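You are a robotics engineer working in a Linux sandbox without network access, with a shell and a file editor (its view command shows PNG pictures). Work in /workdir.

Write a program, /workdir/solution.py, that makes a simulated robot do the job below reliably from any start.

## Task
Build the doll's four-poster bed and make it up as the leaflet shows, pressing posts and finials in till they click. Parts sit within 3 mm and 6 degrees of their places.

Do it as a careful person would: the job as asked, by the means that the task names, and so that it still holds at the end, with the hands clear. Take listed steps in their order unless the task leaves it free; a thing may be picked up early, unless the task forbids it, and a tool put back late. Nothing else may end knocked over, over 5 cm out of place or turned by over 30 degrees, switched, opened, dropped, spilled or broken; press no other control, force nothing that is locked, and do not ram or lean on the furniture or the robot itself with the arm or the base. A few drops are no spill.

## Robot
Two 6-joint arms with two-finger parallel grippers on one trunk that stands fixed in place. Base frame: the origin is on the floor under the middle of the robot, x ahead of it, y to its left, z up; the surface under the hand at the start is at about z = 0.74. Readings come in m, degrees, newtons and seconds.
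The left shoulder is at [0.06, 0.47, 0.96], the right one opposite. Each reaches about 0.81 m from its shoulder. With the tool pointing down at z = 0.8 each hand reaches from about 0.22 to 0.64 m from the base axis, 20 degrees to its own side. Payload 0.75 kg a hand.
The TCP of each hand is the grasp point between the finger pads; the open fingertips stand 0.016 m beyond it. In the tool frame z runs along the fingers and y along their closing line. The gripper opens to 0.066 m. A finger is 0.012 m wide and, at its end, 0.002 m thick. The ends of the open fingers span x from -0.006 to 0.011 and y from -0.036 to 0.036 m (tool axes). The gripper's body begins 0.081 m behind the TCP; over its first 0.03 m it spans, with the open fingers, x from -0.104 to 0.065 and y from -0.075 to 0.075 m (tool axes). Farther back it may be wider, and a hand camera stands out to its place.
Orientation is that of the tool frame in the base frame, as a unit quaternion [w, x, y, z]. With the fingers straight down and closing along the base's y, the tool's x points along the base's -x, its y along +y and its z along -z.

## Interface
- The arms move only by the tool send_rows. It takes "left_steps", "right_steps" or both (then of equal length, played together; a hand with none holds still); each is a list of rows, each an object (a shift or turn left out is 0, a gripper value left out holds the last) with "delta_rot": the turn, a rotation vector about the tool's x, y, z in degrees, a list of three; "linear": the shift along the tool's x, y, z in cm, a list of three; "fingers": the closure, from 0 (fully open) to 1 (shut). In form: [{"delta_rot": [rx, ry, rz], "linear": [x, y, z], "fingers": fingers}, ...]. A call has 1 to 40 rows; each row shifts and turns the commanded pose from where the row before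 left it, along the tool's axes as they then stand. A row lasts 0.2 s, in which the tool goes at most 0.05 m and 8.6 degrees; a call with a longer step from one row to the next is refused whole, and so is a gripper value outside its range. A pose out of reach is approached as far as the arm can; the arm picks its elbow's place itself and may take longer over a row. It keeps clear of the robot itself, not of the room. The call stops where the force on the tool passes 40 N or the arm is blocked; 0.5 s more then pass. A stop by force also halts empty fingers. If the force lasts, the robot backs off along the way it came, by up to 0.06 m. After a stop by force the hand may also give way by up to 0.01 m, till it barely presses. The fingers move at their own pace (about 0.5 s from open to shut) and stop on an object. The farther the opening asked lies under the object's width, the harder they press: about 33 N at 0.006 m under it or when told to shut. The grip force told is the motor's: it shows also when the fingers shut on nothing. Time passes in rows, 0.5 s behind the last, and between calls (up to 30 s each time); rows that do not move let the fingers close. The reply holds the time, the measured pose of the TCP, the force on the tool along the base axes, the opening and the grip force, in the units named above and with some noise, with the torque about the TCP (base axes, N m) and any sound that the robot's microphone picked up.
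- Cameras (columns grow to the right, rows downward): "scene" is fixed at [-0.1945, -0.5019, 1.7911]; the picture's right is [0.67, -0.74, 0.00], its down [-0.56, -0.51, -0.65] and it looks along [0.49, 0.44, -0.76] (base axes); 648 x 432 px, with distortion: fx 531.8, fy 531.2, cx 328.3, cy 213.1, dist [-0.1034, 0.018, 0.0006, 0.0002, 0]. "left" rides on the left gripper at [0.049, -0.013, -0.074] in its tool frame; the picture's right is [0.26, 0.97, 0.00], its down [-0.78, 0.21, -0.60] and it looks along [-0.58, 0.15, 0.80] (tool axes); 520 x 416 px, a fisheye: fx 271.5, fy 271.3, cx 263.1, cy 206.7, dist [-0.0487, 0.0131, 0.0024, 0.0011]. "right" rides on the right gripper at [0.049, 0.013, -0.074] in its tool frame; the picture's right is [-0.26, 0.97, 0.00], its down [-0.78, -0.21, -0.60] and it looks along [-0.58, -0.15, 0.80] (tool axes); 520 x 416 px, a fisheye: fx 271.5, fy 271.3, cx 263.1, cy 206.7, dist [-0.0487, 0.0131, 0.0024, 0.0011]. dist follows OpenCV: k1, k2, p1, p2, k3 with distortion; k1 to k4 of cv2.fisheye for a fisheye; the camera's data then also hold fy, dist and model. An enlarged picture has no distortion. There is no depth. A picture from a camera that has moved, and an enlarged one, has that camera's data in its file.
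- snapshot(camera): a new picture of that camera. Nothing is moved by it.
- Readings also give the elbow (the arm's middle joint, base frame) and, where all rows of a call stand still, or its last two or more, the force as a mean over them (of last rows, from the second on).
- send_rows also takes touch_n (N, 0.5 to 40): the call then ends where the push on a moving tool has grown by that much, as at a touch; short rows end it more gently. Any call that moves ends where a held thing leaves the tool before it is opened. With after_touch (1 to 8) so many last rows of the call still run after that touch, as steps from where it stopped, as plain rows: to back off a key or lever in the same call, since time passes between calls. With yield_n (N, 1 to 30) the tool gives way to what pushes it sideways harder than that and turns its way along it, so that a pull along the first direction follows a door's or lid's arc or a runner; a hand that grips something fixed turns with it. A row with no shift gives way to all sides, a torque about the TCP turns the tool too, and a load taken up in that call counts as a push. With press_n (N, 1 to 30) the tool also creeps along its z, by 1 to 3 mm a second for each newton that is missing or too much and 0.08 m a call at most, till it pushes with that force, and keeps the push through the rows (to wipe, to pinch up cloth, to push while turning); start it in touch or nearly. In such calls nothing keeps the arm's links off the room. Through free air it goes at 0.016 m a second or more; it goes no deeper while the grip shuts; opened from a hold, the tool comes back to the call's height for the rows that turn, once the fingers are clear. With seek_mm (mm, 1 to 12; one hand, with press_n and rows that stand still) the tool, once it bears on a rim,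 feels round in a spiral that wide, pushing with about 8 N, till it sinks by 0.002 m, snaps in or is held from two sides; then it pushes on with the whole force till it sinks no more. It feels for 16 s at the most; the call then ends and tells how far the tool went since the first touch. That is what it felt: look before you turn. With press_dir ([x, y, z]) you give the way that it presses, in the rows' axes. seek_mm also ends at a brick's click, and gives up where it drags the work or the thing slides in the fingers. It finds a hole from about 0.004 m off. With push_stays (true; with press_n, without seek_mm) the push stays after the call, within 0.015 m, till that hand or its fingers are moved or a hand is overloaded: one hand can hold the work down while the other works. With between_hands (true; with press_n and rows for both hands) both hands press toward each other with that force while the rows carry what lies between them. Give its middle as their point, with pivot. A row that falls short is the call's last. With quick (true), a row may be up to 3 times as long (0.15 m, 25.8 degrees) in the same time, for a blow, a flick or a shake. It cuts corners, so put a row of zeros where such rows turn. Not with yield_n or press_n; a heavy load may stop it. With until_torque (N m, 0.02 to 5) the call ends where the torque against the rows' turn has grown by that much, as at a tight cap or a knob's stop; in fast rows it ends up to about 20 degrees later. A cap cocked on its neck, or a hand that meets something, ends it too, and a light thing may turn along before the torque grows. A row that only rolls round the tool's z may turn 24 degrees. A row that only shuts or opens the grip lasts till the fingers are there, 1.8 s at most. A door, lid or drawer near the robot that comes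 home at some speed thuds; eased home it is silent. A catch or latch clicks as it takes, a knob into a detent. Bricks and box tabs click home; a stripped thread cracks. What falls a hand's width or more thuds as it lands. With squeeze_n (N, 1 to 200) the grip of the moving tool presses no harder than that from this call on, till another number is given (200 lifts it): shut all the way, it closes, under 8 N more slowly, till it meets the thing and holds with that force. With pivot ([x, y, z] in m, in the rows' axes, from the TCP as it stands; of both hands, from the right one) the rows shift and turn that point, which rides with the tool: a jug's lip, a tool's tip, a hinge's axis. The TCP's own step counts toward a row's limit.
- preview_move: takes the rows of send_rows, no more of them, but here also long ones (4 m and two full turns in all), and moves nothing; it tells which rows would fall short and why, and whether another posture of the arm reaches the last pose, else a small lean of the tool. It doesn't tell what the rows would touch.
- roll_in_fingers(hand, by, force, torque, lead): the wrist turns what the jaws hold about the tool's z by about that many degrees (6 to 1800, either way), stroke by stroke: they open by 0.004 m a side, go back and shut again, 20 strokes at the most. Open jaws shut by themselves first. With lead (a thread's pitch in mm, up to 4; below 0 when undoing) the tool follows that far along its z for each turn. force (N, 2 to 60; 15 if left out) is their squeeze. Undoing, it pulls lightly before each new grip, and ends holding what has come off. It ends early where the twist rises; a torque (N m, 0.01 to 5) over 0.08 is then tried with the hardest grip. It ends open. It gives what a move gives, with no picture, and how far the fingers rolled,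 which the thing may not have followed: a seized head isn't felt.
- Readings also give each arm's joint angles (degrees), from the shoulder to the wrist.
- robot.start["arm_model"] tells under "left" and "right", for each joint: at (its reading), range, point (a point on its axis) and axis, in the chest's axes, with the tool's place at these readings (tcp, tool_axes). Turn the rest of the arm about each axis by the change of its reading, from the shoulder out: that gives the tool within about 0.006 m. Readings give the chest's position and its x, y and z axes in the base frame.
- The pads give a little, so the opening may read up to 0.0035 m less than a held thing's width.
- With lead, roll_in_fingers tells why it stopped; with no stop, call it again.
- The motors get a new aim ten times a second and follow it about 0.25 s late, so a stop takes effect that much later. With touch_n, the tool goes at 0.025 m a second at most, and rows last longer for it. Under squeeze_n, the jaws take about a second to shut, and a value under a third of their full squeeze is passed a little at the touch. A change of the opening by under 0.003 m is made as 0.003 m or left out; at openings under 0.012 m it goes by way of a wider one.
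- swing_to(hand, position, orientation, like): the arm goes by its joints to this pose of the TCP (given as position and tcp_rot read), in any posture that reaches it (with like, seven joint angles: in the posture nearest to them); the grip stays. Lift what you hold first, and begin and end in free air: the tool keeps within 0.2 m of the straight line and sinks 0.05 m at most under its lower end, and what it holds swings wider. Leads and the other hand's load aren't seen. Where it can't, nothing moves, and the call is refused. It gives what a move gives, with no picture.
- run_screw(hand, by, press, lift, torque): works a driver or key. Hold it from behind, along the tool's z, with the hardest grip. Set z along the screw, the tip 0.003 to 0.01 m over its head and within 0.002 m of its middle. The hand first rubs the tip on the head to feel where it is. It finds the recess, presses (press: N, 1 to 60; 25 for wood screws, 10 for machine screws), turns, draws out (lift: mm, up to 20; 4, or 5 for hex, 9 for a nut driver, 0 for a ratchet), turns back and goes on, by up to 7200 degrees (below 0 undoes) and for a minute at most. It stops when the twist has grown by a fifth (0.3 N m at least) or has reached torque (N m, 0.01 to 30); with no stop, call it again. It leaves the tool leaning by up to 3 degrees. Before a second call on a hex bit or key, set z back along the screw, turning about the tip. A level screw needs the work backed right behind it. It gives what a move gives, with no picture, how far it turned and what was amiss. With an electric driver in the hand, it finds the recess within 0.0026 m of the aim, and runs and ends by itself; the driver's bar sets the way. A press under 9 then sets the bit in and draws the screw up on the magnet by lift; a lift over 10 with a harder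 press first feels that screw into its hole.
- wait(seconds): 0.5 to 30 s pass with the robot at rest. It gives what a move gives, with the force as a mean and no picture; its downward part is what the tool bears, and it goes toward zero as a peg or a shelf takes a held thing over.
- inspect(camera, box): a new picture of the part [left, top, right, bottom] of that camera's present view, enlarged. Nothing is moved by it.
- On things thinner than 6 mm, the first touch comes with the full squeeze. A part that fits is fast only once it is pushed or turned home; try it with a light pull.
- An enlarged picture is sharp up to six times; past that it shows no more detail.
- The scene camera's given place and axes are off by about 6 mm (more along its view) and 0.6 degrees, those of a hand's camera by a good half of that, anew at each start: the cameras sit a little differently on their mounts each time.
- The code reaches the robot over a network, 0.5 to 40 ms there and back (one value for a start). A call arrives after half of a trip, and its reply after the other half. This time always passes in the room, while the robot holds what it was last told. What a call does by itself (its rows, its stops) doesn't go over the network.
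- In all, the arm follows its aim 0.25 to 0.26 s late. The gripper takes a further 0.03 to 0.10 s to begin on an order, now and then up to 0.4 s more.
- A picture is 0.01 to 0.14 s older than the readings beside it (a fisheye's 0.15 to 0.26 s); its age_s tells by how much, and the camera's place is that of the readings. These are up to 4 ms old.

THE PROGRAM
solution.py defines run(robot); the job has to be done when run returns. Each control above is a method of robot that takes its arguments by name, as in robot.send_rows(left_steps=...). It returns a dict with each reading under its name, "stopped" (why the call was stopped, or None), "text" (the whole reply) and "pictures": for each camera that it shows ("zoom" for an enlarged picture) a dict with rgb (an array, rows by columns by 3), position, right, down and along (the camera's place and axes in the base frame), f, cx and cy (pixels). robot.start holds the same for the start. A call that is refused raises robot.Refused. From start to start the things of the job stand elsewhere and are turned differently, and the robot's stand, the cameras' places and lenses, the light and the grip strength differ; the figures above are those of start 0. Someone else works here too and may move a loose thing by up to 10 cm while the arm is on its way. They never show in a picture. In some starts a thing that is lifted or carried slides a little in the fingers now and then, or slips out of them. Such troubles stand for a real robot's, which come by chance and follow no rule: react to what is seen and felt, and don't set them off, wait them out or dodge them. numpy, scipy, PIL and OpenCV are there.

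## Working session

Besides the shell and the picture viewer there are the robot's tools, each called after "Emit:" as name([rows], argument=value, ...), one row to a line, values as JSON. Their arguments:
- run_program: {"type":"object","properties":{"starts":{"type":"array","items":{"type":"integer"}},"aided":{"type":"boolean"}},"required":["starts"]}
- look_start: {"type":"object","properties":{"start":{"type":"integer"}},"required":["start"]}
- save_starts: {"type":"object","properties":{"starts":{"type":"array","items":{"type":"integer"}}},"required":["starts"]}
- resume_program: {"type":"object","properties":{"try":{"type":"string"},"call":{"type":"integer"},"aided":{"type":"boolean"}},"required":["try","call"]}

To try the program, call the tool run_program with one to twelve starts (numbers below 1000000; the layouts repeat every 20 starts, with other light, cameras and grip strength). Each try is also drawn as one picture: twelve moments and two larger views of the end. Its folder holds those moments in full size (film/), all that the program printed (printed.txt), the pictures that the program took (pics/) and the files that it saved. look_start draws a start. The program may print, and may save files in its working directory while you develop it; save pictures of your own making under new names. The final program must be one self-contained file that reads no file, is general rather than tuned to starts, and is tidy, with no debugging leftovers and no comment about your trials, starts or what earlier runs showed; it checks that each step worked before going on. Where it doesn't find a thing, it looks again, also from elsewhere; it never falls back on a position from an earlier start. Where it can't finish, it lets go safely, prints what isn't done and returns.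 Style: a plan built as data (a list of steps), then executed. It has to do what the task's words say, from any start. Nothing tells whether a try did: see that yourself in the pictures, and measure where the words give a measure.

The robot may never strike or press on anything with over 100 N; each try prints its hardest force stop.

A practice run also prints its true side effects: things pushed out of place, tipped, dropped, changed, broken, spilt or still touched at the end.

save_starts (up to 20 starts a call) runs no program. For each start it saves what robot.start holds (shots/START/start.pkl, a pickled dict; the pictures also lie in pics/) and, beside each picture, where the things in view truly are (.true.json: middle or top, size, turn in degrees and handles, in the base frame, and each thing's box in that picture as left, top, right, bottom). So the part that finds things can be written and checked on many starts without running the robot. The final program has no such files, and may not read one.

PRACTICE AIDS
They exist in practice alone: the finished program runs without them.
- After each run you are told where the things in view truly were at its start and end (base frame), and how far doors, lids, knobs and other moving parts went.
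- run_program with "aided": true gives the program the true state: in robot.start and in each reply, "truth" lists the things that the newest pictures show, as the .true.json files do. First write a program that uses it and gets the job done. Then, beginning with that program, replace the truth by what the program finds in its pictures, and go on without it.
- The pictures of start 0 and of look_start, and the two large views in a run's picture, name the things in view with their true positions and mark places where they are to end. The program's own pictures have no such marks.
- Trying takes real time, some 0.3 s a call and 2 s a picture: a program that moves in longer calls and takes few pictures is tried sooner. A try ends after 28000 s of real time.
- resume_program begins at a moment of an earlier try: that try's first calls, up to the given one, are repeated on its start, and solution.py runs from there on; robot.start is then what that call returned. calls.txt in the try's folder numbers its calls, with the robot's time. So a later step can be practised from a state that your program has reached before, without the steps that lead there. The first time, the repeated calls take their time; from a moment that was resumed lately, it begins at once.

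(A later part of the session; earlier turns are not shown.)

```bash
cd /workdir && cat src/k_job.py; cat src/header.txt
```

```text
# ---------------------------------------------------------------- the job
# For parts that go into an opening: its depth, points round it, the part's size there, and the miss allowed; all in mm.
Fit = collections.namedtuple("Fit", "depth marks size within")
SLOT = Fit(11.2, list(itertools.product([0], (-30, 30), (11, 30))), 27, 0.45)
FITS = {
    "headboard": SLOT,
    "footboard": SLOT,
    "post": Fit(10.6, list(itertools.product((-9, 9), (-9, 9), (10, 35))), 15, 0.7),
    "canopy": Fit(7.7, list(itertools.product((-36, 36), (-68, 68), (-5, 25))), 70, 0.9),
    "finial": Fit(7.8, list(itertools.product((-9, 9), (-9, 9), (7, 35))), 15, 0.7),
}
EDGE = np.array([-4.8, 0, 7]) * MM
PRESSES = (8, 13, 18, 24, 30, 35, 40)


class Job(Hands):
    def on_bed(self, place, above=0.0):
        return shifted(self.bed.pose @ place, above * Z)

    def approach(self, arm, place, above, marks):
        """Carry the held part to a little over its place, and have the other camera look on."""
        self.hover(arm, self.on_bed(place, above + 12 * MM), self.on_bed(place))
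        self.watch(arm, marks, arm)
        self.look_in_hand([arm, arm.other], np.r_[marks, marks + 12 * MM * Z])

    def align(self, arm, place, above, marks, size, within):
        """Hold the part's origin so far above its place, as both cameras see it; a turn counts as the shift at this size."""
        part, weights = arm.held, np.array([1, 1, 0.4, size, size, size])
        for _ in range(4):
            arm.settle(self.on_bed(place, above) @ inv(part.local), part.local[:3, 3], size, 0.7 * within)
            before = inv(self.bed.pose) @ part.pose
            part.doubt = part.doubt + part.unsure(0.3, 0.5)
            seen = self.look([arm, arm.other], marks, part)
            after = inv(self.bed.pose) @ part.pose
            note("align", seen, fmt(gap(self.on_bed(place, above), part.pose)), "changed", fmt(gap(before, after)), part, self.bed)
            if seen < GLIMPSED:
                raise Trouble(f"the {part.kind} does not show over its place")
            if norm(weights * gap(before, after)) < within:
                return

    def insert(self, arm, place):
        """Lower the held part into its opening, aiming anew where it lands on the rim; a round one slides down once let go."""
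        part = arm.held
        depth, marks, size, within = (np.multiply(value, MM) for value in FITS[part.kind])
        marks = apply(self.on_bed(place), marks)
        self.approach(arm, place, depth, marks)
        self.bring(arm, self.on_bed(place, depth + 3 * MM))
        for attempt in range(8):
            if attempt % 2 == 0:
                if attempt:
                    self.look([arm, arm.other], marks, part)
                    self.watch(arm, marks, arm.other)
                self.align(arm, place, depth + 2 * MM, marks, size, within)
            miss = arm.settle(self.on_bed(place, depth + 1.5 * MM) @ inv(part.local), part.local[:3, 3], size, within)
            note("settled", miss, fmt(gap(self.on_bed(place, depth), part.pose)))
            self.bring(arm, self.on_bed(place, depth - 5.5 * MM), 2 * MM)
            self.shove(0.5)
            part.doubt = part.doubt + part.unsure(1, 2)
            if self.height(part, place) < depth - 3 * MM:
                seen = self.look([arm, arm.other], marks, part)
                note("entered?", seen, fmt(gap(self.on_bed(place, depth), part.pose)), part, self.bed)
                if self.height(part, place) < depth - 2.5 * MM:
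                    self.bring(arm, shifted(part.pose, -(self.height(part, place) + 1.5 * MM) * Z), 3 * MM)
                    arm.relax()
                    self.let_go(arm)
                    if part.kind in ROUND:
                        part.local, part.doubt = self.on_bed(place, MM), part.unsure((1, 1, 2), 2)
                    return
            self.bring(arm, self.on_bed(place, depth + 2.5 * MM))
        raise Trouble(f"the {part.kind} does not go in")

    def height(self, part, place):
        return part.pose[2, 3] - self.on_bed(place)[2, 3]

    def lay_on(self, arm, place):
        """Lay a soft part down; the mattress is aimed from above the rails that it goes between."""
        part, marks = arm.held, Part(arm.held.kind, self.on_bed(place)).marks
        rails = 6 * MM if part.kind == "mattress" else 0
        self.approach(arm, place, rails + 3 * MM, marks)
        self.align(arm, place, rails + 3 * MM, marks, 0.03, 1.0 * MM)
        miss = arm.settle(self.on_bed(place, rails + 0.5 * MM) @ inv(part.local), part.local[:3, 3], 0.03, 0.7 * MM)
        note("settled", miss, fmt(gap(self.on_bed(place), part.pose)))
        if rails:
            self.bring(arm, self.on_bed(place, -MM))
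        self.let_go(arm)

    def set_before(self, arm, place):
        """Put the trundle on the plate, and its nose under the bed."""
        part, before = arm.held, shifted(place, -18 * MM * X)
        self.hover(arm, self.on_bed(before, 12 * MM), self.on_bed(place))
        self.look_in_hand([arm], np.r_[part.marks, apply(self.on_bed(shifted(place, 0.05 * X)), part.corners)])
        self.bring(arm, self.on_bed(before, 3 * MM))
        arm.settle(self.on_bed(before, 2.5 * MM) @ inv(part.local), part.local[:3, 3], 0.05, 1.2 * MM, 3)
        self.bring(arm, self.on_bed(place, 0.5 * MM))
        self.let_go(arm)

    def push_under(self, part, place):
        """Push the trundle home with the fingertips, one on each side of its knob."""
        hands = [pose for pose, _, _ in pinches([(0, 0, 9.3)], Y, 10, range(-60, 1, 10), floor=6)]
        front = part.solids[0].points
        poses = [shifted(pose, front[:, 0].min() * X) for pose in fingertip_stances(hands, 0.035, front[:, 2].max())]
        grips = stances(poses, 0.035, np.zeros(len(poses)))
        way = cheapest([[Stations(self, arm, part, [pose], 0, grips) for pose in (part.pose, self.on_bed(place))]
                        for arm in self.arms], grips)
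        if way is None:
            raise Trouble("no hand can push the trundle")
        arm, stance = way.arm, inv(way.start) @ way.take
        arm.grip(way.width)
        self.travel(arm, arm.offsets.joints(part.pose @ shifted(stance, 4 * MM * (Z - X))), [arm.offsets.joints(way.leave)])
        self.make_sure(arm, part)
        arm.move(part.pose @ shifted(stance, -2 * MM * X))
        for short in np.array([25, 5, 0]) * MM:
            if (inv(self.on_bed(place)) @ part.pose)[0, 3] < -short - 0.7 * MM:
                stop = self.on_bed(shifted(place, -short * X))
                arm.move(stop @ stance, 5 * MM, free=False)
                part.local, part.doubt = stop, part.unsure((2, 2, 0.1), (0.1, 0.1, 2))
                self.shove(1)
                self.make_sure(arm, part)
                note("pushed", short, fmt(gap(stop @ stance, arm.pose)), fmt(gap(stop, part.pose)), part, self.bed)
                stance = shifted(stance, np.clip((inv(part.pose) @ arm.pose - stance)[0, 3], -2 * MM, 2 * MM) * X)
        arm.move(shifted(arm.pose, -15 * MM * X) @ frame(-20 * MM * Z), free=False)
        self.check(part, place)

    def press_home(self, part, place):
        """Bear on the top of a part that stands in its hole, with the lower edge of the shut fingers, till it clicks."""
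        if not any(arm.clicked for arm in self.arms):
            top, tilts = part.corners[:, 2].max() * Z, np.array([70, 64, 76, 58, 82])
            poses = [frame(top, turn(Y, 180 - tilt) @ turn(Z, 180)) @ frame(-EDGE) for tilt in tilts]
            way = station(self, self.arms, part, endings(part.kind, self.on_bed(place)), stances(poses, 0, abs(tilts - 70) / 20))
            if way is None:
                raise Trouble(f"no hand can press on the {part.kind}")
            arm = way.arm
            note("press plan", arm.hand, float(way.cost), round(angle(way.take[:3, 2], -Z)))
            arm.grip(0, FIRMLY)
            self.travel(arm, arm.offsets.joints(shifted(way.take, 15 * MM * Z)), [arm.offsets.joints(way.take)])
            with contextlib.suppress(Trouble):
                self.watch(arm, np.r_[part.marks, [apply(arm.pose, EDGE)]], arm)
            around = apply(part.pose, top) + 0.04 * np.r_[np.eye(3), -np.eye(3)]
            seen = self.look([arm, arm.other], np.r_[part.marks, around], part, ROUGHLY[2:])
            note("there", seen, part, self.bed)
            stance = shifted(way.take, apply(part.pose, top) - apply(way.take, EDGE))
            arm.move(shifted(stance, 3 * MM * Z), 3 * MM)
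            miss = arm.settle(shifted(stance, 2.5 * MM * Z), EDGE, 0.01, 1.3 * MM, 3)
            note("over top", miss)
            for newtons in PRESSES:
                if not arm.clicked and apply(arm.pose, EDGE)[2] > apply(stance, EDGE)[2] - 8 * MM:
                    arm.press(stance, EDGE, -newtons * Z)
                    note("pressed", newtons, fmt(gap(stance @ frame(EDGE), arm.pose @ frame(EDGE))), force(arm), arm.opening, part)
            arm.relax()
            arm.move(shifted(stance, 15 * MM * Z), free=False)
            self.shove(1.5)
            if not arm.clicked:
                part.begun = False
                raise Trouble(f"the {part.kind} did not click")
        part.local = place

    def make_sure(self, arm, part):
        """See that a part which was let go is still there."""
        seen = self.look([arm], part.marks, part, ROUGHLY[2:])
        note("there", seen, part, self.bed)
        if seen < GLIMPSED:
            part.begun = False
            raise Trouble(f"the {part.kind} is not where it was left")

    def check(self, part, place):
        """Make sure that a part which was let go sits in its place."""
        self.shove(1)
        goal = self.nearest(part, place)
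        part.local = self.on_bed(goal)
        part.doubt = part.unsure((2, 2, 0.3), (0.3, 0.3, 3)) if part.kind == "trundle" else part.unsure(2, 3)
        seen = self.look(self.arms, part.marks, part, ROUGHLY[2:])
        note("check", seen, fmt(gap(self.on_bed(goal), part.pose)), part, self.bed)
        if seen < GLIMPSED or not self.sits(part, place):
            part.begun = False
            raise Trouble(f"the {part.kind} does not sit right")
        level = [1, 1, 0, 0, 0, 1] if part.kind in ("trundle", *SOFT) else 0
        part.local = nudged(goal, gap(goal, inv(self.bed.pose) @ part.pose) * level)

    def install(self, step, part):
        """Bring a part to its place, unless it is there already, and see that it sits."""
        taken = not part.begun and self.fetch(part, step.place)
        if taken:
            step.put(self, *taken)
        part.begun = True
        step.finish(self, part, step.place)
        part.parent, part.placed, part.merit = self.bed, True, 1

    def do(self, step):
        """Carry out a step of the plan with the part that is known best; tells whether it is done."""
        part = max((part for part in self.parts if part.kind == step.kind and not part.placed), key=lambda part: part.merit)
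        return self.persist(self.install, step, part)

    def wind_up(self):
        """Put down what is still held, and take the hands away."""
        for arm in self.arms:
            with contextlib.suppress(Trouble):
                if arm.held:
                    self.put_aside(arm)
        self.withdraw()
        for arm in 2 * self.arms:
            with contextlib.suppress(Trouble):
                self.park(arm)


Step = collections.namedtuple("Step", "kind place put finish")
PLAN = [
    Step("trundle", at(63.4, 0, FLOOR_Z), Job.set_before, Job.push_under),
    Step("headboard", at(BED_X, 68, 38, 90), Job.insert, Job.check),
    Step("footboard", at(BED_X, -68, 38, 90), Job.insert, Job.check),
    Step("mattress", at(BED_X, 0, DECK_Z), Job.lay_on, Job.check),
    Step("pillow", at(BED_X, 44.3, 57), Job.lay_on, Job.check),
    Step("quilt", at(BED_X, -16.3, 57), Job.lay_on, Job.check),
    *(Step("post", at(x, y, 39.4), Job.insert, Job.press_home) for x, y in SOCKETS),
    Step("canopy", at(BED_X, 0, 149.2), Job.insert, Job.check),
    *(Step("finial", at(x, y, 158.4), Job.insert, Job.press_home) for x, y in SOCKETS),
]


def run(robot):
    job = Job(robot)
    undone = list(itertools.dropwhile(job.do, PLAN)) if job.survey() else PLAN
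    job.wind_up()
    print(f"Not done: {', '.join(step.kind for step in undone)}." if undone else "The bed is built and made up.")
"""Builds the doll's four-poster bed and makes it up, in the leaflet's order; see PLAN at the end.

The arms' readings are too rough for this work, so everything goes by the hand cameras: the kit is modelled
as convex solids, whose edges are fitted to the pictures to find the parts, the bed and the hands themselves.
Each step finds its part, chooses a grip that suits both ends of the move, puts the part in while the other
hand's camera looks on, and checks that it sits or has clicked. After any trouble the step is begun anew.
"""
```

```bash
cd /workdir && cat src/e_kin.py src/f_arm.py
```

```text
# ---------------------------------------------------------------- the arms' geometry
# Joints: waist, shoulder, elbow, forearm roll, wrist pitch, wrist roll; in radians, about z or y of the link before.
# Commands keep within RANGES. Postures are planned some degrees inside LIMITS; the shoulder sags past its command.
HANDS = ("left", "right")
SHOULDERS = {"left": np.array([0.06, 0.47, 0.96]), "right": np.array([0.06, -0.47, 0.96])}
AXES = np.array([Z, Y, Y, Z, Y, Z])
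LINKS = np.array([[0, 0, 0], [0.0595, 0, 0.3], [0, 0, 0.2], [0, 0, 0.1], [0, 0, 0.0697], [0, 0, 0.13]])
RANGES = np.radians([[-90, 90], [-65, 69.7], [20, 168], [-165, 165], [6, 124], [-173, 173]])
LIMITS = np.radians([[-85, 85], [-60, 70.5], [24, 165], [-160, 160], [9, 122], [-170, 170]])
LINK_MASSES = np.array([0, 0.79, 0.32, 0.41, 0.12, 0.71])


def link_frames(hand, q):
    """For each joint, the pose of its link in the base frame; the last is the tool's."""
    frames, p, R = [], SHOULDERS[hand], np.eye(3)
    for axis, link, c, s in zip(AXES, LINKS, np.cos(q), np.sin(q)):
        R = R @ (np.array([[c, 0, s], [0, 1, 0], [-s, 0, c]]) if axis[1] else np.array([[c, -s, 0], [s, c, 0], [0, 0, 1]]))
        frames.append(frame(p, R))
        p = p + R @ link
    return np.array([*frames, frame(p, R)])


def chain(hand, q):
    """The joints' points and axes, and the tool's pose, in the base frame."""
    frames = link_frames(hand, q)
    return frames[:6, :3, 3], np.einsum("jab,jb->ja", frames[:6, :3, :3], AXES), frames[6]


def tool_pose(hand, q):
    return link_frames(hand, q)[6]


def jacobian(hand, q):
    points, axes, tool = chain(hand, q)
    return np.r_[np.cross(axes, tool[:3, 3] - points).T, axes.T]


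def gravity_torques(hand, q):
    points, axes, tool = chain(hand, q)
    ends = np.r_[points[1:], [tool[:3, 3] - 0.04 * tool[:3, 2]]]
    middles = 0.35 * points + 0.65 * ends
    return np.array([axes[j] @ np.cross(LINK_MASSES[j:] @ (middles[j:] - points[j]), -9.81 * Z) for j in range(6)])


def joints_for(hand, T):
    """The joint angles for one tool pose or an array of them; NaN where it is too far."""
    x, y, h = np.moveaxis(T[..., :3, 3] - (LINKS[4, 2] + LINKS[5, 2]) * T[..., :3, 2] - SHOULDERS[hand], -1, 0)
    upper, fore, kink = norm(LINKS[1]), LINKS[2, 2] + LINKS[3, 2], np.arctan2(LINKS[1, 0], LINKS[1, 2])
    cosine = (x * x + y * y + h * h - upper ** 2 - fore ** 2) / (2 * upper * fore)
    waist, fold = np.arctan2(y, x), np.arccos(np.where(np.abs(cosine) > 1, np.nan, cosine))
    lean = np.arctan2(np.hypot(x, y), h) - np.arctan2(fore * np.sin(fold), upper + fore * cosine)
    c, s, cw, sw = np.cos(lean + fold), np.sin(lean + fold), np.cos(waist), np.sin(waist)
    forearm = np.stack([c * cw, c * sw, -s, -sw, cw, 0 * c, s * cw, s * sw, c], -1).reshape(*np.shape(c), 3, 3)
    W = forearm @ T[..., :3, :3]
    return np.stack([waist, lean - kink, fold + kink, np.arctan2(W[..., 1, 2], W[..., 0, 2]),
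                     np.arccos(np.clip(W[..., 2, 2], -1, 1)), np.arctan2(W[..., 2, 1], -W[..., 2, 0])], -1)


def slack(q):
    """How many degrees the joints have left to their limits; below 0 where out of reach."""
    return np.degrees(np.nan_to_num(np.minimum(q - LIMITS[:, 0], LIMITS[:, 1] - q), nan=-1.0).min(-1))


# The hand, in mm of the tool's frame.
TIP, PADS = np.array([3.4, 0, 16]) * MM, np.array([3.2, 0, 12]) * MM
FULL_OPENING = 66 * MM


def camera_mount(hand):
    a = 1 if hand == "left" else -1
    axes = np.c_[[a * 0.256, 0.9666, 0], [-0.776, a * 0.206, -0.597], [-0.577, a * 0.153, 0.802]]
    return frame(np.array([48.8, -a * 13, -74.2]) * MM, Rotation.from_matrix(axes).as_matrix())


def finger_solids(side):
    """A shut finger's tip and its root."""
    sections = [(16, -1.54, 8.34, -0.13, 1.73), (-28, -17.56, 16.92, 4.39, 21.58), (-33, -19.4, 17.9, 4.9, 23.5),
                (-50, -27, 28, 6.7, 26.3), (-81, -21, 21, 7.5, 28)]
    corners = [[(x, side * y, s[0]) for x in s[1:3] for y in s[3:]] for s in sections]
    return [Solid(np.concatenate(corners[:2]), "black"), Solid(np.concatenate(corners[1:]), "black")]


@functools.cache
def palm_solids(hand):
    """What lies behind the fingers, with some mm to spare: rail, motor, the two cameras."""
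    side = -13 if hand == "left" else 13
    mount = [(-36, -112), (-36, -138), (-78, -143), (-119, -121), (-107, -90), (-70, -106)]
    cube = [(20, -94), (50, -100), (71, -82), (60, -66), (38, -79), (20, -84)]
    return [box((-26, 26), (-79, 79), (-104, -77), "black"), box((-41, 35), (-34, 34), (-104, -80), "black"),
            box((-41, 30), (-38, 38), (-215, -104), "black"),
            Solid([(x, y, z) for x, z in mount for y in (-27, 27)], "black"),
            Solid([(x, y, z) for x, z in cube for y in about(side, 14)], "black")]


def hand_figure(hand, T, opening):
    """The bodies of a hand at this pose: two fingers and the palm."""
    return [*(Body(FINGERS[side], T @ frame(side * opening / 2 * Y)) for side in SIDES), Body(palm_solids(hand), T)]


FINGERS = {side: finger_solids(side) for side in SIDES}
LIMB_SOLIDS = {1: [box((-30, 85), (-52, 52), (-30, 330), "black")], 2: [box((-28, 28), (-42, 42), (-30, 320), "black")]}


# ---------------------------------------------------------------- an arm: what it reads, where it is, how it moves
class Trouble(Exception):
    """Something did not go as meant."""


class Offsets:
    """How the tool's true pose on the board follows from the joint readings; learnt from the pictures.

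    The state holds five errors for each joint (fixed, by load, two by angle, and one that holds only
    near the present posture), then nudges of the arm's foot and of the tool.
    """
    NEARBY = np.radians(0.2)

    def __init__(self, hand):
        self.hand, self.base = hand, frame([-0.5, 0, -0.75])
        self.state, self.posture = np.zeros(42), np.zeros(6)
        joints = np.radians(np.r_[[2] * 6, 0, 0.12, 0.3, 0.4, 0.4, 0.1, [0.3] * 12])
        self.covariance = block_diag(np.diag(joints ** 2), np.eye(6) * self.NEARBY ** 2,
                                     spread((12, 12, 6), (0.3, 0.3, 1)), spread(0.5, 0.4))

    def fading(self, q):
        return np.r_[np.ones(24), np.full(6, np.exp(-norm(q - self.posture) / np.radians(40))), np.ones(12)]

    def terms(self, q):
        return np.hstack([np.diag(t) for t in (np.ones(6), gravity_torques(self.hand, q), np.sin(q), np.cos(q), np.ones(6))])

    def foot(self):
        shoulder = frame(SHOULDERS[self.hand])
        return self.base @ nudged(shoulder, self.state[30:36]) @ inv(shoulder)

    def joint_errors(self, q):
        return self.terms(q) @ (self.state * self.fading(q))[:30]

    def pose(self, q):
        return self.foot() @ tool_pose(self.hand, q + self.joint_errors(q)) @ nudged(np.eye(4), self.state[36:])

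    def rough_joints(self, T):
        return joints_for(self.hand, inv(self.foot()) @ T @ inv(nudged(np.eye(4), self.state[36:])))

    def joints(self, T):
        q = rough = self.rough_joints(T)
        for _ in range(3):
            q = rough - self.joint_errors(q)
        return q

    def linearised(self, q):
        T, fading = tool_pose(self.hand, q), self.fading(q)
        lever = np.eye(6)
        lever[:3, 3:] = np.cross(np.eye(3), T[:3, 3] - SHOULDERS[self.hand]).T
        effect = np.c_[jacobian(self.hand, q) @ self.terms(q), lever, block_diag(T[:3, :3], T[:3, :3])]
        effect = block_diag(self.base[:3, :3], self.base[:3, :3]) @ effect
        return effect, self.covariance * np.outer(fading, fading) + np.diag((1 - fading ** 2) * self.NEARBY ** 2)

    def doubt(self, q):
        """The covariance of the pose at these readings."""
        effect, covariance = self.linearised(q)
        return effect @ covariance @ effect.T + spread(0.15, 0.03)

    def learn(self, q, pose, doubt):
        """Take in that the pictures narrowed the pose at these readings to this, with that covariance."""
        prior = self.doubt(q)
        effect, covariance = self.linearised(q)
        gain = covariance @ effect.T @ np.linalg.inv(prior)
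        self.state, self.posture = self.state * self.fading(q), q
        for _ in range(2):
            self.state = self.state + gain @ gap(self.pose(q), pose)
        self.covariance = covariance - gain @ (prior - doubt) @ gain.T * 0.98


class Lead:
    """How far each joint's command has to lie ahead of it, against sag and friction; learnt while moving."""
    SAG, FRICTION = np.radians([[0, 0.16, 0.15, 0.15, 0.15, 0], [0.35, 0.67, 0.48, 0.17, 0.15, 0.27]])

    def __init__(self, hand):
        self.hand, self.state = hand, np.r_[np.zeros(6), self.SAG, self.FRICTION]
        self.covariance = np.diag(np.radians(np.repeat([0.1, 0.06, 0.1], 6)) ** 2)

    def terms(self, q, way):
        return np.c_[np.eye(6), np.diag(-gravity_torques(self.hand, q)), np.diag(way + np.zeros(6))]

    def at(self, q, way):
        return self.terms(q, way) @ self.state

    def scatter(self, q):
        """The covariance with which the joints take a new command."""
        to_joints = np.linalg.inv(jacobian(self.hand, q))
        return to_joints @ spread(0.33, 0.14) @ to_joints.T + np.radians(0.03) ** 2 * np.eye(6)

    def learn(self, q, aim, way, travel):
        drift = np.radians(np.repeat([0.01 + 0.08 * min(travel, 1), 0, 0.005 + 0.03 * min(travel, 1)], 6))
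        self.covariance += np.diag(drift ** 2)
        moved = way != 0
        terms = self.terms(q, way)[moved]
        gain = self.covariance @ terms.T @ np.linalg.inv(terms @ self.covariance @ terms.T + self.scatter(q)[moved][:, moved])
        self.state += gain @ np.clip((aim - q)[moved] - terms @ self.state, *np.radians([-0.6, 0.6]))
        self.covariance -= gain @ terms @ self.covariance
        self.state[12:] = np.clip(self.state[12:], np.radians(0.05), self.FRICTION + np.radians(0.4))


class Arm:
    STIFFNESS = np.degrees([3.0, 4.6, 4.0, 1.0, 1.9, 0.5])

    def __init__(self, robot, hand):
        self.robot, self.hand, self.side = robot, hand, 1 if hand == "left" else -1
        self.signs = np.where(AXES[:, 2] == 1, -self.side, 1)
        self.offsets, self.lead = Offsets(hand), Lead(hand)
        self.tool = Body(palm_solids(hand))
        self.camera = Body(local=camera_mount(hand), parent=self.tool)
        self.whole, self.mat_tone = View(robot.start["pictures"][hand], self.camera), None
        self.tips = [Body(FINGERS[side][:1], parent=self.tool) for side in SIDES]
        roots = [Body(FINGERS[side][1:], parent=tip) for side, tip in zip(SIDES, self.tips)]
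        self.bodies = [self.tool, *self.tips, *roots]
        self.other, self.aim, self.clicked, self.shunned, self.goal = None, None, False, [], None
        self.held, self.hold, self.hold_opening, self.trusted = None, None, 0, True
        self.read(robot.start)

    def read(self, reply):
        """Take the readings: the joints are refined by the tool's position, which is given more finely."""
        q = np.radians(np.delete(reply[self.hand + "_joint angles"], 2)) * self.signs
        miss = reply[self.hand + "_position"] - tool_pose(self.hand, q)[:3, 3]
        J = jacobian(self.hand, q)[:3]
        self.q = q + J.T @ np.linalg.solve(J @ J.T + 0.1 ** 2 * np.eye(3), miss)
        self.opening = reply[self.hand + "_width"]
        self.update()

    def update(self):
        self.tool.local = self.offsets.pose(self.q)
        for side, tip in zip(SIDES, self.tips):
            tip.local = frame(side * self.opening / 2 * Y)

    def call(self, control, **arguments):
        try:
            reply = control(**arguments)
        except self.robot.Refused as refusal:
            self.aim = None
            raise Trouble(f"the {self.hand} arm refused: {refusal}") from None
        self.read(reply)
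        self.other.read(reply)
        self.clicked |= any(sound in str(reply.get("heard")) for sound in ("click", "snap"))
        for arm in (self, self.other):
            if arm.held and arm.opening < 0.4 * arm.hold_opening:
                part = arm.release()
                part.lose()
                raise Trouble(f"the {part.kind} has slipped out of the fingers")
        return reply

    def release(self):
        part, self.held = self.held, None
        part.local, part.parent = part.pose, None
        return part

    def reluctance(self, q):
        """A cost for joint angles near those that have led to trouble."""
        return np.nan_to_num(sum(3 * np.exp(-(norm(q - bad) / 0.5) ** 2) for bad in self.shunned))

    @property
    def pose(self):
        return self.tool.local

    @property
    def shoulder(self):
        return apply(self.offsets.base, SHOULDERS[self.hand])

    def doubt(self):
        return self.offsets.doubt(self.q)

    def learn(self, doubt):
        self.offsets.learn(self.q, self.pose, doubt)
        self.update()

    def limbs(self, q):
        frames = self.offsets.foot() @ link_frames(self.hand, q + self.offsets.joint_errors(q))
        return [Body(solids, frames[j]) for j, solids in LIMB_SOLIDS.items()]

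    def figure(self, q):
        """The bodies of the arm and of what it holds, as they would stand at these joint angles."""
        T = self.offsets.pose(q)
        bodies = hand_figure(self.hand, T, self.opening) + self.limbs(q)
        return bodies + [Body(self.held.solids, T @ self.held.local)] if self.held else bodies

    def take_command(self):
        """Set the command to where the arm stands, so that it is known again."""
        self.aim = self.q + self.lead.at(self.q, 0)
        T = tool_pose(self.hand, self.aim)
        x, y, z, w = Rotation.from_matrix(T[:3, :3]).as_quat().tolist()
        self.call(self.robot.swing_to, hand=self.hand, position=T[:3, 3].tolist(), orientation=[w, x, y, z],
                  like=np.insert(np.degrees(self.aim) * self.signs, 2, 0).tolist())

    def send(self, aims, rest=1):
        """Take the command through these joint angles, a row for each, or more where they lie far apart."""
        rows = []
        if self.aim is None:
            self.take_command()
        last = self.aim
        for aim in np.clip(aims, *RANGES.T):
            for count in itertools.count(1):
                poses = [tool_pose(self.hand, q) for q in np.linspace(last, aim, count + 1)]
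                steps = [inv(A) @ B for A, B in zip(poses, poses[1:])]
                if all(norm(D[:3, 3]) < 0.048 and norm(rotvec(D)) < np.radians(8.4) for D in steps):
                    break
            rows += [{"linear": (100 * D[:3, 3]).tolist(), "delta_rot": np.degrees(rotvec(D)).tolist()} for D in steps]
            last = aim
        rows += [{} for _ in range(rest)]
        self.aim = None
        for start in range(0, len(rows), 40):
            reply = self.call(self.robot.send_rows, **{self.hand + "_steps": rows[start:start + 40]})
            if reply["stopped"] or "out of reach" in reply["text"]:
                self.take_command()
                raise Trouble(f"the {self.hand} arm stopped: {reply['stopped'] or 'out of reach'}")
        self.aim = last

    def follow(self, path, free=True):
        """Move the joints through these angles. Moves in free air teach the lead."""
        start, anchor, way, aims = self.q, self.q, np.zeros(6), []
        for q in path:
            going = np.abs(q - anchor) > np.radians(0.03)
            way, anchor = np.where(going, np.sign(q - anchor), way), np.where(going, q, anchor)
            aims.append(q + self.lead.at(q, way))
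        self.send(aims)
        if free:
            self.lead.learn(self.q, self.aim, way, norm(self.q - start))

    def straight(self, T, step):
        """Joint angles along the straight way to a pose on the board."""
        way = gap(self.pose, T)
        count = int(max(norm(way[:3]), 0.2 * norm(way[3:])) / step) + 1
        path = np.array([self.offsets.joints(nudged(self.pose, way * k / count)) for k in range(1, count + 1)])
        if slack(path).min() < min(-3, slack(self.q) - 1):
            raise Trouble(f"the {self.hand} arm cannot reach there")
        return path

    def move(self, T, step=8 * MM, free=True):
        self.follow(self.straight(T, step), free)

    def rise(self, height):
        """Lift the hand straight up or, where the arm is stretched too far for that, by the shoulder alone."""
        try:
            path = self.straight(shifted(self.pose, height * Z), 8 * MM)
        except Trouble:
            path = [self.q - np.eye(6)[1] * height / norm(self.jacobian_at(TIP)[:3, 1])]
        self.follow(path, free=False)

    def jacobian_at(self, point):
        """How the joints move a point of the tool (in its frame), in the board's axes."""
        J = jacobian(self.hand, self.q + self.offsets.joint_errors(self.q))
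        J = block_diag(self.offsets.base[:3, :3], self.offsets.base[:3, :3]) @ J
        J[:3] += np.cross(J[3:].T, self.pose[:3, :3] @ point).T
        return J

    def settle(self, T, point, size, within, tries=6):
        """Bring a point of the tool (in its frame) to where it lies in pose T; gives the miss that is left.

        A turn counts as the shift that it gives at this size, and height counts less than the level directions.
        Of all sets of joints, that one is moved which friction and scatter leave the best chance.
        """
        weights, least = np.array([1, 1, 0.4, size, size, size]), np.inf
        for attempt in range(tries + 1):
            miss = weights * gap(self.pose @ frame(point), T @ frame(point))
            least = min(least, norm(miss))
            if attempt == 3 and least > 3.5 * MM or norm(miss) > least + 4 * MM:
                raise Trouble(f"the {self.hand} hand does not get where it should")
            if norm(miss) < within or attempt == tries:
                return norm(miss)
            J = weights[:, None] * self.jacobian_at(point)
            noise = DRAWS @ np.linalg.cholesky(self.lead.scatter(self.q) + np.radians(0.04) ** 2 * np.eye(6)).T
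            play, options = self.lead.state[12:], []
            for use, share in itertools.product(list(itertools.product((0, 1), repeat=6))[1:], (0.6, 1)):
                A = J * use
                step = share * np.linalg.solve(A.T @ A + 0.015 ** 2 * np.eye(6), A.T @ miss)
                command = step + np.sign(step) * (np.abs(step) > np.radians(0.03)) * play + noise
                options.append((norm(miss - (command - np.clip(command, -play, play)) @ J.T).mean(), step))
            self.follow([self.q + min(options, key=lambda option: option[0])[1]])

    def press(self, T, point, force):
        """Bear on pose T, so that a point of the tool (in its frame) pushes with this force."""
        q = self.offsets.joints(T)
        if slack(q) < -3:
            raise Trouble(f"the {self.hand} arm cannot press there")
        aim = q + self.lead.at(q, 0) + self.jacobian_at(point)[:3].T @ force / self.STIFFNESS
        count = int(norm(self.jacobian_at(point)[:3] @ (aim - self.aim)) / (3 * MM)) + 1
        self.send(np.linspace(self.aim, aim, count + 1)[1:], rest=3)

    def relax(self):
        """Take the load off, staying where the arm is."""
        self.send([self.q + self.lead.at(self.q, 0)], rest=2)

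    def grip(self, opening, squeeze=200):
        rows = [{"fingers": float(np.clip(1 - opening / FULL_OPENING, 0, 1))}]
        self.call(self.robot.send_rows, **{self.hand + "_steps": rows}, squeeze_n=squeeze)

    def picture(self, box=None):
        if box is None:
            reply = self.robot.snapshot(camera=self.hand)
        else:
            reply = self.robot.inspect(camera=self.hand, box=[int(edge) for edge in box])
        return View(next(iter(reply["pictures"].values())), self.camera)

    def close_up(self, points, margin=10):
        """A picture that is enlarged round these points of the board."""
        size = self.whole.size
        pixels = np.clip(self.whole.project(points), 0, size)
        half = np.clip(np.ptp(pixels, axis=0) / 2 + margin, 40, 170)
        half = np.maximum(half, 0.7 * half.max())
        middle = np.clip((pixels.min(0) + pixels.max(0)) / 2, half, size - half)
        return self.picture(np.r_[middle - half, middle + half])
```

```bash
cd /workdir && cat dev/ex.py; cat /tmp/t2.py; echo ------; cat /tmp/t3.py; cat dev/b.sh dev/b6.sh; cat dev/x6.py; diff dev/src_036/g_find.py src/g_find.py; diff dev/src_036/d_vision.py src/d_vision.py; for f in h_room i_plan j_work k_job f_arm; do diff dev/src_036/$f.py src/$f.py; done
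```

```text
# offline: the rebuilt examine cases
exec(open('/workdir/dev/hv.py').read())
def cases(want=lambda c:True):
    for f in sorted(glob.glob('/workdir/dev/ex/*.pkl')):
        for h in pickle.load(open(f,'rb')):
            h['kind']=h['parts'][h['part']][0]; p=Part(h['kind'],h['parts'][h['part']][1]); t=true_of(h,p)
            h['true']=t; h['off']=norm(t[0]-p.centre)/MM if t else 999; h['m']=float(h['merit'][:-2])/1e3 if 'mm' in h['merit'] else float(h['merit'])
            placed=t and any(k==h['kind'] and pl and norm(Part(k,pose).centre-t[0])<.01 for k,pose,pl,_ in h['parts'])
            h['real']=h['off']<30 and not placed; h['name']=f"{h['run'].replace('_start',':')}:{h['n']}"
            if want(h): yield h
def views_of(h):
    V=[]
    for d in h['views']:
        p=d['pic']; rgb=cv2.imdecode(p['jpg'],1)[...,::-1]; v=View(dict(p,rgb=rgb),Body(local=d['cam'])); v.rgb=rgb.astype(np.float32); v.mat=d['mat']; v.blinds=hand_figure(*d['fingers'])[:2]; V.append(v)
    return V
if __name__=='__main__':
    import collections
    C=collections.Counter()
    for h in cases():
        C[h['kind'],h['real']]+=1
        if h['real'] and (h['m']<.55 or h['off']>2.5): print(h['name'],h['kind'],h['m'],round(h['off'],1),(h['true'][0]*1e3).round(),h['true'][1:])
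    print(C); print('phantoms over .3',[(h['name'],h['kind'][:4],h['m']) for h in cases(lambda h:not h['real'] and h['m']>.3)])
exec(open('/workdir/dev/ex.py').read().replace("__name__=='__main__'","0"))
import collections
S=collections.defaultdict(list)
for h in cases(lambda h:h['kind'] not in SOFT):
    B,p=scene(h); B.remove(p); V=views_of(h)
    S[h['kind'],'good' if h['real'] and h['off']<2.5 else 'off' if h['real'] else 'phantom'].append((round(novelty(V,B,p),2),h['name'],h['m']))
for k,v in sorted(S.items()): v.sort(); print(k,len(v),np.percentile([x[0] for x in v],[0,10,50,90,100]).round(2),[(float(a),b,c) for a,b,c in (v[:4] if k[1]=='good' else v[-4:])])
------
exec(open('/workdir/dev/ex.py').read().replace("__name__=='__main__'","0"))
ims=[];lab=[]
PAL=np.uint8([[128,128,128],[255,100,200],[200,0,0],[220,170,90],[255,255,0]])
for h in cases(lambda h:h['name'] in sys.argv[1:]):
    B,p=scene(h); print(h['name'],[(q.kind,(q.centre*1e3).round()) for q in B[3:] if norm(q.centre-p.centre)<.05])
    for v in views_of(h): ims+=[cv2.resize(v.rgb.astype(np.uint8),(300,300)),cv2.resize(PAL[v.hue(v.rgb)],(300,300))]; lab+=[h['name']]*2
mont(ims,'/tmp/a.png',8,.75,lab)
#!/bin/bash
# usage: b.sh [stop step] -> dev build
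cd /workdir; sed "s/__STOP__/${1:-99}/g" dev/x4.py > /tmp/x.py; dev/build.sh dev/rec.py /tmp/x.py
#!/bin/bash
cd /workdir; sed "s/__STOP__/${1:-99}/g" dev/x6.py > /tmp/x.py; dev/build.sh dev/rec.py /tmp/x.py
# dev only: practise picking up again; some parts are let fall once on their way
RNG=np.random.default_rng()
_follow=Arm.follow
def follow(s,path,free=True):
    if s.held and len(path)>8 and not getattr(s.held,'fell',False) and __import__('sys')._getframe(3).f_code.co_name=='hover' and not DEV['R'].setbacks:
        s.held.fell=True
        if s.held.kind in PANEL_HOLDERS and RNG.random()<DROP:
            C=np.array([apply(s.offsets.pose(q)@s.held.local,s.held.middle) for q in path]); d=norm((C-DEV['R'].bed.centre)[:,:2])
            k=int(np.abs(d-RNG.uniform(d.min(),max(d.min(),.15) if RNG.random()<.5 else d.max())).argmin())
            _follow(s,path[:k+1],free); note('LET FALL',s.held)
            s.grip(min(s.opening+.012,.066)); s.call(s.robot.wait,seconds=.5); s.grip(0)
            note('did not fall'); path=path[k:]
    _follow(s,path,free)
Arm.follow=follow
DROP=.2
class Late(Exception): pass
_call=Arm.call
def call(s,control,**k):
    if time.time()-DEV['T0']>8500 or DEV['robot'].n>DEV.get('limit',9999): raise Late
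    return _call(s,control,**k)
Arm.call=call
def run(robot):
    DEV['T0']=T0=time.time(); R=begin(robot,Job)
    if not R.parts:
        R.survey(); dump(R,'survey')
    done=sum(p.placed for p in R.parts)
    try:
        for k,step in enumerate(PLAN):
            if done<=k<int('__STOP__'):
                DEV['limit']=DEV['robot'].n+420
                if not R.do(step):
                    print('FAILED',k+1,step.kind); note('FAILED',k+1,step.kind); dump(R,f'f{k+1:02d}'); skip(R,step); continue
                dump(R,f'{k+1:02d}_{step.kind}'); note('real',round(time.time()-T0),'cpu',round(time.process_time()))
        else: print('ALL DONE')
        R.wind_up()
    except Late: print('LATE',k+1,step.kind); note('LATE',k+1,step.kind); dump(R,f'f{k+1:02d}')
def skip(R,step):
    if step.kind not in PANEL_HOLDERS: raise Late
    for a in R.arms:
        with contextlib.suppress(Trouble):
            if a.held: R.put_aside(a)
6c6
< GROUNDS, DARK_WOOD = ("mat", "table", "brink"), ("mahogany", "panel")
---
> GROUNDS, TELLING = ("mat", "table", "brink"), ("mahogany", "panel", "brass")
131,132c131,132
< def colour_match(view, bodies, part):
<     """How well the picture's colours fit the part where it should show, and on how many points."""
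---
> def shown(view, bodies, part):
>     """Points spread over where the part should show in the picture: their colours, rays and the part's materials there."""
135,137d134
<     grid = grid[view.shows(grid)]
<     if not len(grid):
<         return 0, 0
139,140c136,143
<     tone, own = view.tone(view.colour(grid[None])[0]), owner == bodies.index(part)
<     return sum(likeness(tone[own & (material == name)], name).sum() for name in set(material[own])), own.sum()
---
>     own = view.shows(grid) & (owner == bodies.index(part))
>     return view.colour(grid[None])[0, own], view.rays(grid[own]), material[own]
> 
> 
> def colour_match(view, bodies, part):
>     """How well the picture's colours fit the part where it should show, and on how many points."""
>     rgb, _, material = shown(view, bodies, part)
>     return sum(likeness(view.tone(rgb[material == name]), name).sum() for name in set(material)), len(rgb)
150,155c153,160
< def camouflage(view, others, part):
<     """The share of a part that is of dark wood, and is hidden in the picture or has other dark wood behind it."""
<     sights = apply(part.pose, np.concatenate([solid.wire for solid in part.solids]))[::7] - view.origin
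<     dark = np.concatenate([np.full(len(solid.wire), solid.material in DARK_WOOD) for solid in part.solids])[::7]
<     depth, material, _, _ = cast(others, view.origin, unit(sights))
<     return np.mean(dark & (np.isin(material, DARK_WOOD) | (depth < norm(sights) - 3 * MM)))
---
> def novelty(views, others, part):
>     """The share of a part's dark wood and brass that shows in the pictures where nothing else would explain its hue."""
>     new, total = 0, 1
>     for view in views:
>         rgb, rays, material = shown(view, [*others, part], part)
>         hue, behind, telling = view.hue(rgb), cast(others, view.origin, rays)[1], np.isin(material, TELLING)
>         new, total = new + (telling & explained(hue, material) & ~explained(hue, behind)).sum(), total + telling.sum()
>     return new / total
19a20,24
> # Hues hold in any light and shade. The coloured ones begin at these angles in the plane of the first two tones.
> GREY, PINK, RED, TAN, YELLOW = range(5)
> HUE_ANGLES = (-40, 12, 47, 66, 100)
> HUES = {"pine": [TAN], "mahogany": [RED], "panel": [RED, PINK], "brass": [YELLOW], "rose": [PINK], "patchwork": [GREY, PINK, RED],
>         "hole": [GREY, RED, TAN], **dict.fromkeys(("mat", "table", "black", "ticking", "band", "linen"), [GREY])}
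34a40,44
> def explained(hue, material):
>     """Where these hues suit these materials; any suits one that is not known."""
>     return ~np.any([(material == name) & ~np.isin(hue, hues) for name, hues in HUES.items()], 0)
> 
> 
91a102,105
> 
>     def hue(self, rgb):
>         x, y = np.moveaxis(self.tone(rgb)[..., :2] - 0.02, -1, 0)
>         return np.digitize(np.degrees(np.arctan2(y, x)), HUE_ANGLES) % 5 * (np.hypot(x, y) > 0.22)
```

```bash
cd /workdir && cat dev/errs.py | head -40; python3 dev/errs.py 036 2>&1 | tail -20; cat dev/hv.py | head -40; cat /tmp/sub.py; cat dev/final.py
```

```text
import sys,glob,re,numpy as np,collections
E=collections.defaultdict(list)
for b in sys.argv[1:]:
  for run in sorted(glob.glob(f'/workdir/runs/{b}_start*')):
    L=open(run+'/log.txt').read().split('\n'); first=True; last=None
    for l in L:
        if l.startswith('DUMP'): first=True
        m=re.search(r' align (\S+) .*? (\w+)@\[(.*?)\].*?\(true \[(.*?)\]',l)
        if m: last=(m[2],np.array(m[3].split(),float)-np.array(m[4].split(),float),run[-12:],l.split()[0])
        if ' settled ' in l and first and last: E[last[0]].append(last[1:]); first=False; last=None
for k,v in E.items():
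    e=np.array([x[0] for x in v]); h=np.hypot(e[:,0],e[:,1]); print(k,len(e),'mean',e.mean(0).round(2),'sd',e.std(0).round(2),'level >1:',(h>1).mean().round(2),'>1.5:',(h>1.5).mean().round(2),[(v[i][1][-3:],v[i][2],e[i].round(1).tolist()) for i in np.argsort(-h)[:4]])
headboard 11 mean [ 0.21 -0.3   1.05] sd [0.37 0.4  0.38] level >1: 0.09 >1.5: 0.0 [('136', '[116', [-0.3, -1.0, 1.0]), ('125', '[151', [0.8, -0.4, 1.2]), ('135', '[114', [0.4, -0.8, 1.3]), ('130', '[121', [-0.2, -0.8, 1.2])]
footboard 10 mean [ 0.04 -0.07  0.96] sd [0.37 0.49 0.3 ] level >1: 0.1 >1.5: 0.0 [('125', '[209', [0.6, -1.2, 0.5]), ('136', '[170', [-0.5, 0.6, 0.9]), ('127', '[182', [0.4, -0.5, 1.0]), ('130', '[217', [0.5, -0.1, 1.2])]
mattress 12 mean [-0.01 -0.08 -0.12] sd [0.49 0.65 0.41] level >1: 0.25 >1.5: 0.0 [('128', '[352', [-0.9, -1.0, -0.6]), ('125', '[312', [0.5, -1.1, 0.2]), ('135', '[302', [0.0, 1.2, 0.7]), ('127', '[235', [-0.8, 0.6, -0.4])]
pillow 12 mean [ 0.08 -0.17  0.23] sd [0.38 0.43 0.28] level >1: 0.08 >1.5: 0.0 [('127', '[280', [-0.5, -1.0, 0.5]), ('120', '[301', [-0.1, -0.9, -0.1]), ('133', '[491', [0.5, 0.5, 0.5]), ('125', '[374', [0.6, -0.1, 0.2])]
quilt 12 mean [-0.19 -0.17  0.45] sd [0.37 0.5  0.33] level >1: 0.08 >1.5: 0.0 [('126', '[328', [-0.8, -1.1, 0.0]), ('135', '[413', [0.4, 0.7, 0.2]), ('128', '[432', [-0.3, -0.7, 0.3]), ('136', '[306', [-0.3, -0.6, 1.0])]
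post 47 mean [-0.48  0.2   0.15] sd [0.49 0.55 0.5 ] level >1: 0.28 >1.5: 0.04 [('138', '[698', [-2.3, 0.2, 1.5]), ('128', '[693', [-2.0, -0.3, 1.3]), ('128', '[640', [-0.6, -1.3, 0.0]), ('125', '[725', [-0.5, 1.2, 0.3])]
canopy 11 mean [-0.01  0.11  0.5 ] sd [0.25 0.37 0.27] level >1: 0.0 >1.5: 0.0 [('126', '[633', [-0.4, 0.7, 0.4]), ('124', '[767', [0.1, 0.7, 0.6]), ('136', '[583', [0.4, 0.4, 0.4]), ('125', '[784', [0.3, -0.4, 0.3])]
finial 43 mean [-0.53  0.24  1.3 ] sd [0.34 0.53 0.3 ] level >1: 0.23 >1.5: 0.05 [('124', '[886', [-1.2, 1.1, 1.8]), ('126', '[799', [-1.2, 0.9, 1.3]), ('120', '[790', [-0.9, 1.1, 1.4]), ('130', '[762', [-0.8, 0.9, 1.5])]
# offline: harvested fits as (record, views, bodies, part)
exec(open('/workdir/dev/env.py').read())
from scipy.spatial.transform import Rotation
def load_harvest(run):
    f=open(f'/workdir/runs/{run}/harvest.pkl','rb'); H=[]
    while True:
        try: x=pickle.load(f); H+=x if isinstance(x,list) else [x]
        except EOFError: return H
def harvested(run,want):
    L=calls(run)
    H=load_harvest(run)
    for h in H:
        if h['part'] is None or not want(h['tag'],h['parts'][h['part']][0]): continue
        V=[]
        for d in h['views']:
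            v=View(next(iter(L[d['call']][2]['pictures'].values())),Body(local=d['cam'])); v.mat=d['mat']; V.append(v)
            if h['tag']=='examine':
                hand=L[d['call']][1]['camera']; i=HANDS.index(hand); k=d['call']
                while hand+'_width' not in L[k][2]: k-=1
                mount=[inv(x['arms'][i][1])@w['cam'] for x in H for w in x['views'] if w['hand']==[hand]][0]
                v.blinds=hand_figure(hand,d['cam']@inv(mount),L[k][2][hand+'_width'])[:2]
        h['run']=run; h['O']=truth(int(run.split('start')[1]))[1]; yield h,V
def scene(h):
    P=[Part(k,pose,1) for k,pose,placed,carried in h['parts']]
    for p,(k,pose,placed,carried) in zip(P,h['parts']): p.placed=placed
    B=[Body(board_solids()),Body(surround_solids()),Part('bed',h['bed']),*P]
    if h['tag']!='examine': B+=[b for hand,T,o in h['arms'] for b in hand_figure(hand,T,o)]
    return B,P[h['part']]
def true_of(h,part):
    L=[t for t in h['truth'] or [] if KIND.get(t['name'])==part.kind]
    if not L: return None
    t=min(L,key=lambda t:norm(np.array(t['centre'])-h['O']-part.centre)); return np.array(t['centre'])-h['O'],t['yaw']+90,t['tilt']
def sub(f,a,b,n=1):
    f='/workdir/'+f; s=open(f).read(); assert s.count(a)>=1,(f,a); open(f,'w').write(s.replace(a,b) if n==0 else s.replace(a,b,n))
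def cut(f,a,b,new):
    f='/workdir/'+f; s=open(f).read(); i=s.index(a); j=s.index(b,i) if b else len(s); open(f,'w').write(s[:i]+new+s[j:])
# builds the tidy solution.py: src without the note(...) lines and without the names that only they use
import ast,glob,re,sys
text=''.join(open(f).read() for f in sorted(glob.glob('/workdir/src/[a-z]_*.py')))
text=open('/workdir/src/header.txt').read()+''.join(l for l in text.splitlines(True) if not l.lstrip().startswith('note('))
lines=text.split('\n')
for fn in ast.walk(ast.parse(text)):
    if isinstance(fn,ast.FunctionDef):
        for name in ('miss','seen'):
            ev=sorted((n.lineno,isinstance(n.ctx,ast.Store)) for n in ast.walk(fn) if isinstance(n,ast.Name) and n.id==name)
            for k,(ln,store) in enumerate(ev):
                if store and not any(not s for l,s in ev[k+1:k+2]) and not any(l==ln and not s for l,s in ev) and re.match(rf'\s*{name} = (arm\.settle|self\.look)\(',lines[ln-1]):
                    lines[ln-1]=lines[ln-1].replace(f'{name} = ','',1); print('dropped',fn.name,lines[ln-1].strip()[:70])
text='\n'.join(lines)
assert not re.search(r'\b(note|fmt|open|pickle)\(',text.replace('room_to_open(',''))
open(sys.argv[1] if len(sys.argv)>1 else '/workdir/solution.py','w').write(text); print(len(lines),'lines')
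```

```bash
cd /workdir && cat dev/tr.sh; grep -n "slipped" runs/036_start136/log.txt | head; dev/tr.sh 036_start136 slipped 8 3 | cut -c1-260; grep -l slipped runs/03[2-6]*/log.txt | wc -l
```

```text
#!/bin/bash
# tr.sh RUN pattern before after
grep -n -B${3:-6} -A${4:-2} "TROUBLE.*$2" /workdir/runs/$1/log.txt | sed 's/ bed@.*//; s/^[0-9]*[-:]//' | cut -c1-200
283:[828 1427] TROUBLE the finial has slipped out of the fingers
[808 1372] real 4720 cpu 301
[814 1382] examined 0.70 finial@[-164.3  321.4    1.6] yaw0.3 tilt133.6 (true [-164  321    1] -88 134)
[814 1382] plan left 2.28 False 17 30
[818 1415] seen 0.57 finial@[-164.3  321.1    1.8] yaw2.8 tilt133.7 (true [-164  321    1] -88 134)
[821 1418] seen 0.59 finial@[-164.4  321.1    1.8] yaw2.6 tilt133.8 (true [-164  321    1] -88 134)
[824 1422] gripped 1.0mm 9.5mm 10.8mm
[827 1424] in hand 0.70 finial@[-165.1  321.2   27.9] yaw2.1 tilt134.0 (true [-164  322   27] -89 135)
  [828 1427.0] stopped in row 9 (left hand): the held thing left the tool; the commanded pose is now the measured one
[828 1427] TROUBLE the finial has slipped out of the fingers
  [829 1432.3] heard: thud, thud, thud, thud
[841 1450] examined 0.07 finial@[-196.9  185.7   -3. ] yaw98.5 tilt90.0 (true [110  69 171] 258 0)
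[853 1491] examined 0.20 finial@[121.2  82.4  22.3] yaw-152.0 tilt98.9 (true [110  69 171] 258 0)
29
```

```bash
cd /workdir && for f in runs/03[2346]*/log.txt; do awk -v f=$f '/LET FALL/{lf=NR} /TROUBLE.*slipped/{ if (NR-lf>2) {print f, $0; getline; getline; print "     ", substr($0,1,200)} }' $f; done | cut -c1-220
```

```text
runs/032_start66/log.txt [833 1443] TROUBLE the canopy has slipped out of the fingers
        [835 1449.2] stops so far: 1, the hardest at 44 N
runs/033_start90/log.txt [472 927] TROUBLE the post has slipped out of the fingers
      [482 950] plan right 2.07 False 29 30
runs/033_start98/log.txt [957 1612] TROUBLE the finial has slipped out of the fingers
      [977 1674] examined 58.3mm finial@[ 197.5 -270.2   25.3] yaw-1.9 tilt79.9 (true [ 215 -284   -3] 129 90)
runs/034_start107/log.txt [101 174] TROUBLE the headboard has slipped out of the fingers
      [101 174] TROUBLE the headboard has slipped out of the fingers
runs/036_start128/log.txt [198 392] TROUBLE the footboard has slipped out of the fingers
      [208 418] plan left 3.01 False 48 40
runs/036_start136/log.txt [828 1427] TROUBLE the finial has slipped out of the fingers
      [841 1450] examined 0.07 finial@[-196.9  185.7   -3. ] yaw98.5 tilt90.0 (true [110  69 171] 258 0)
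```

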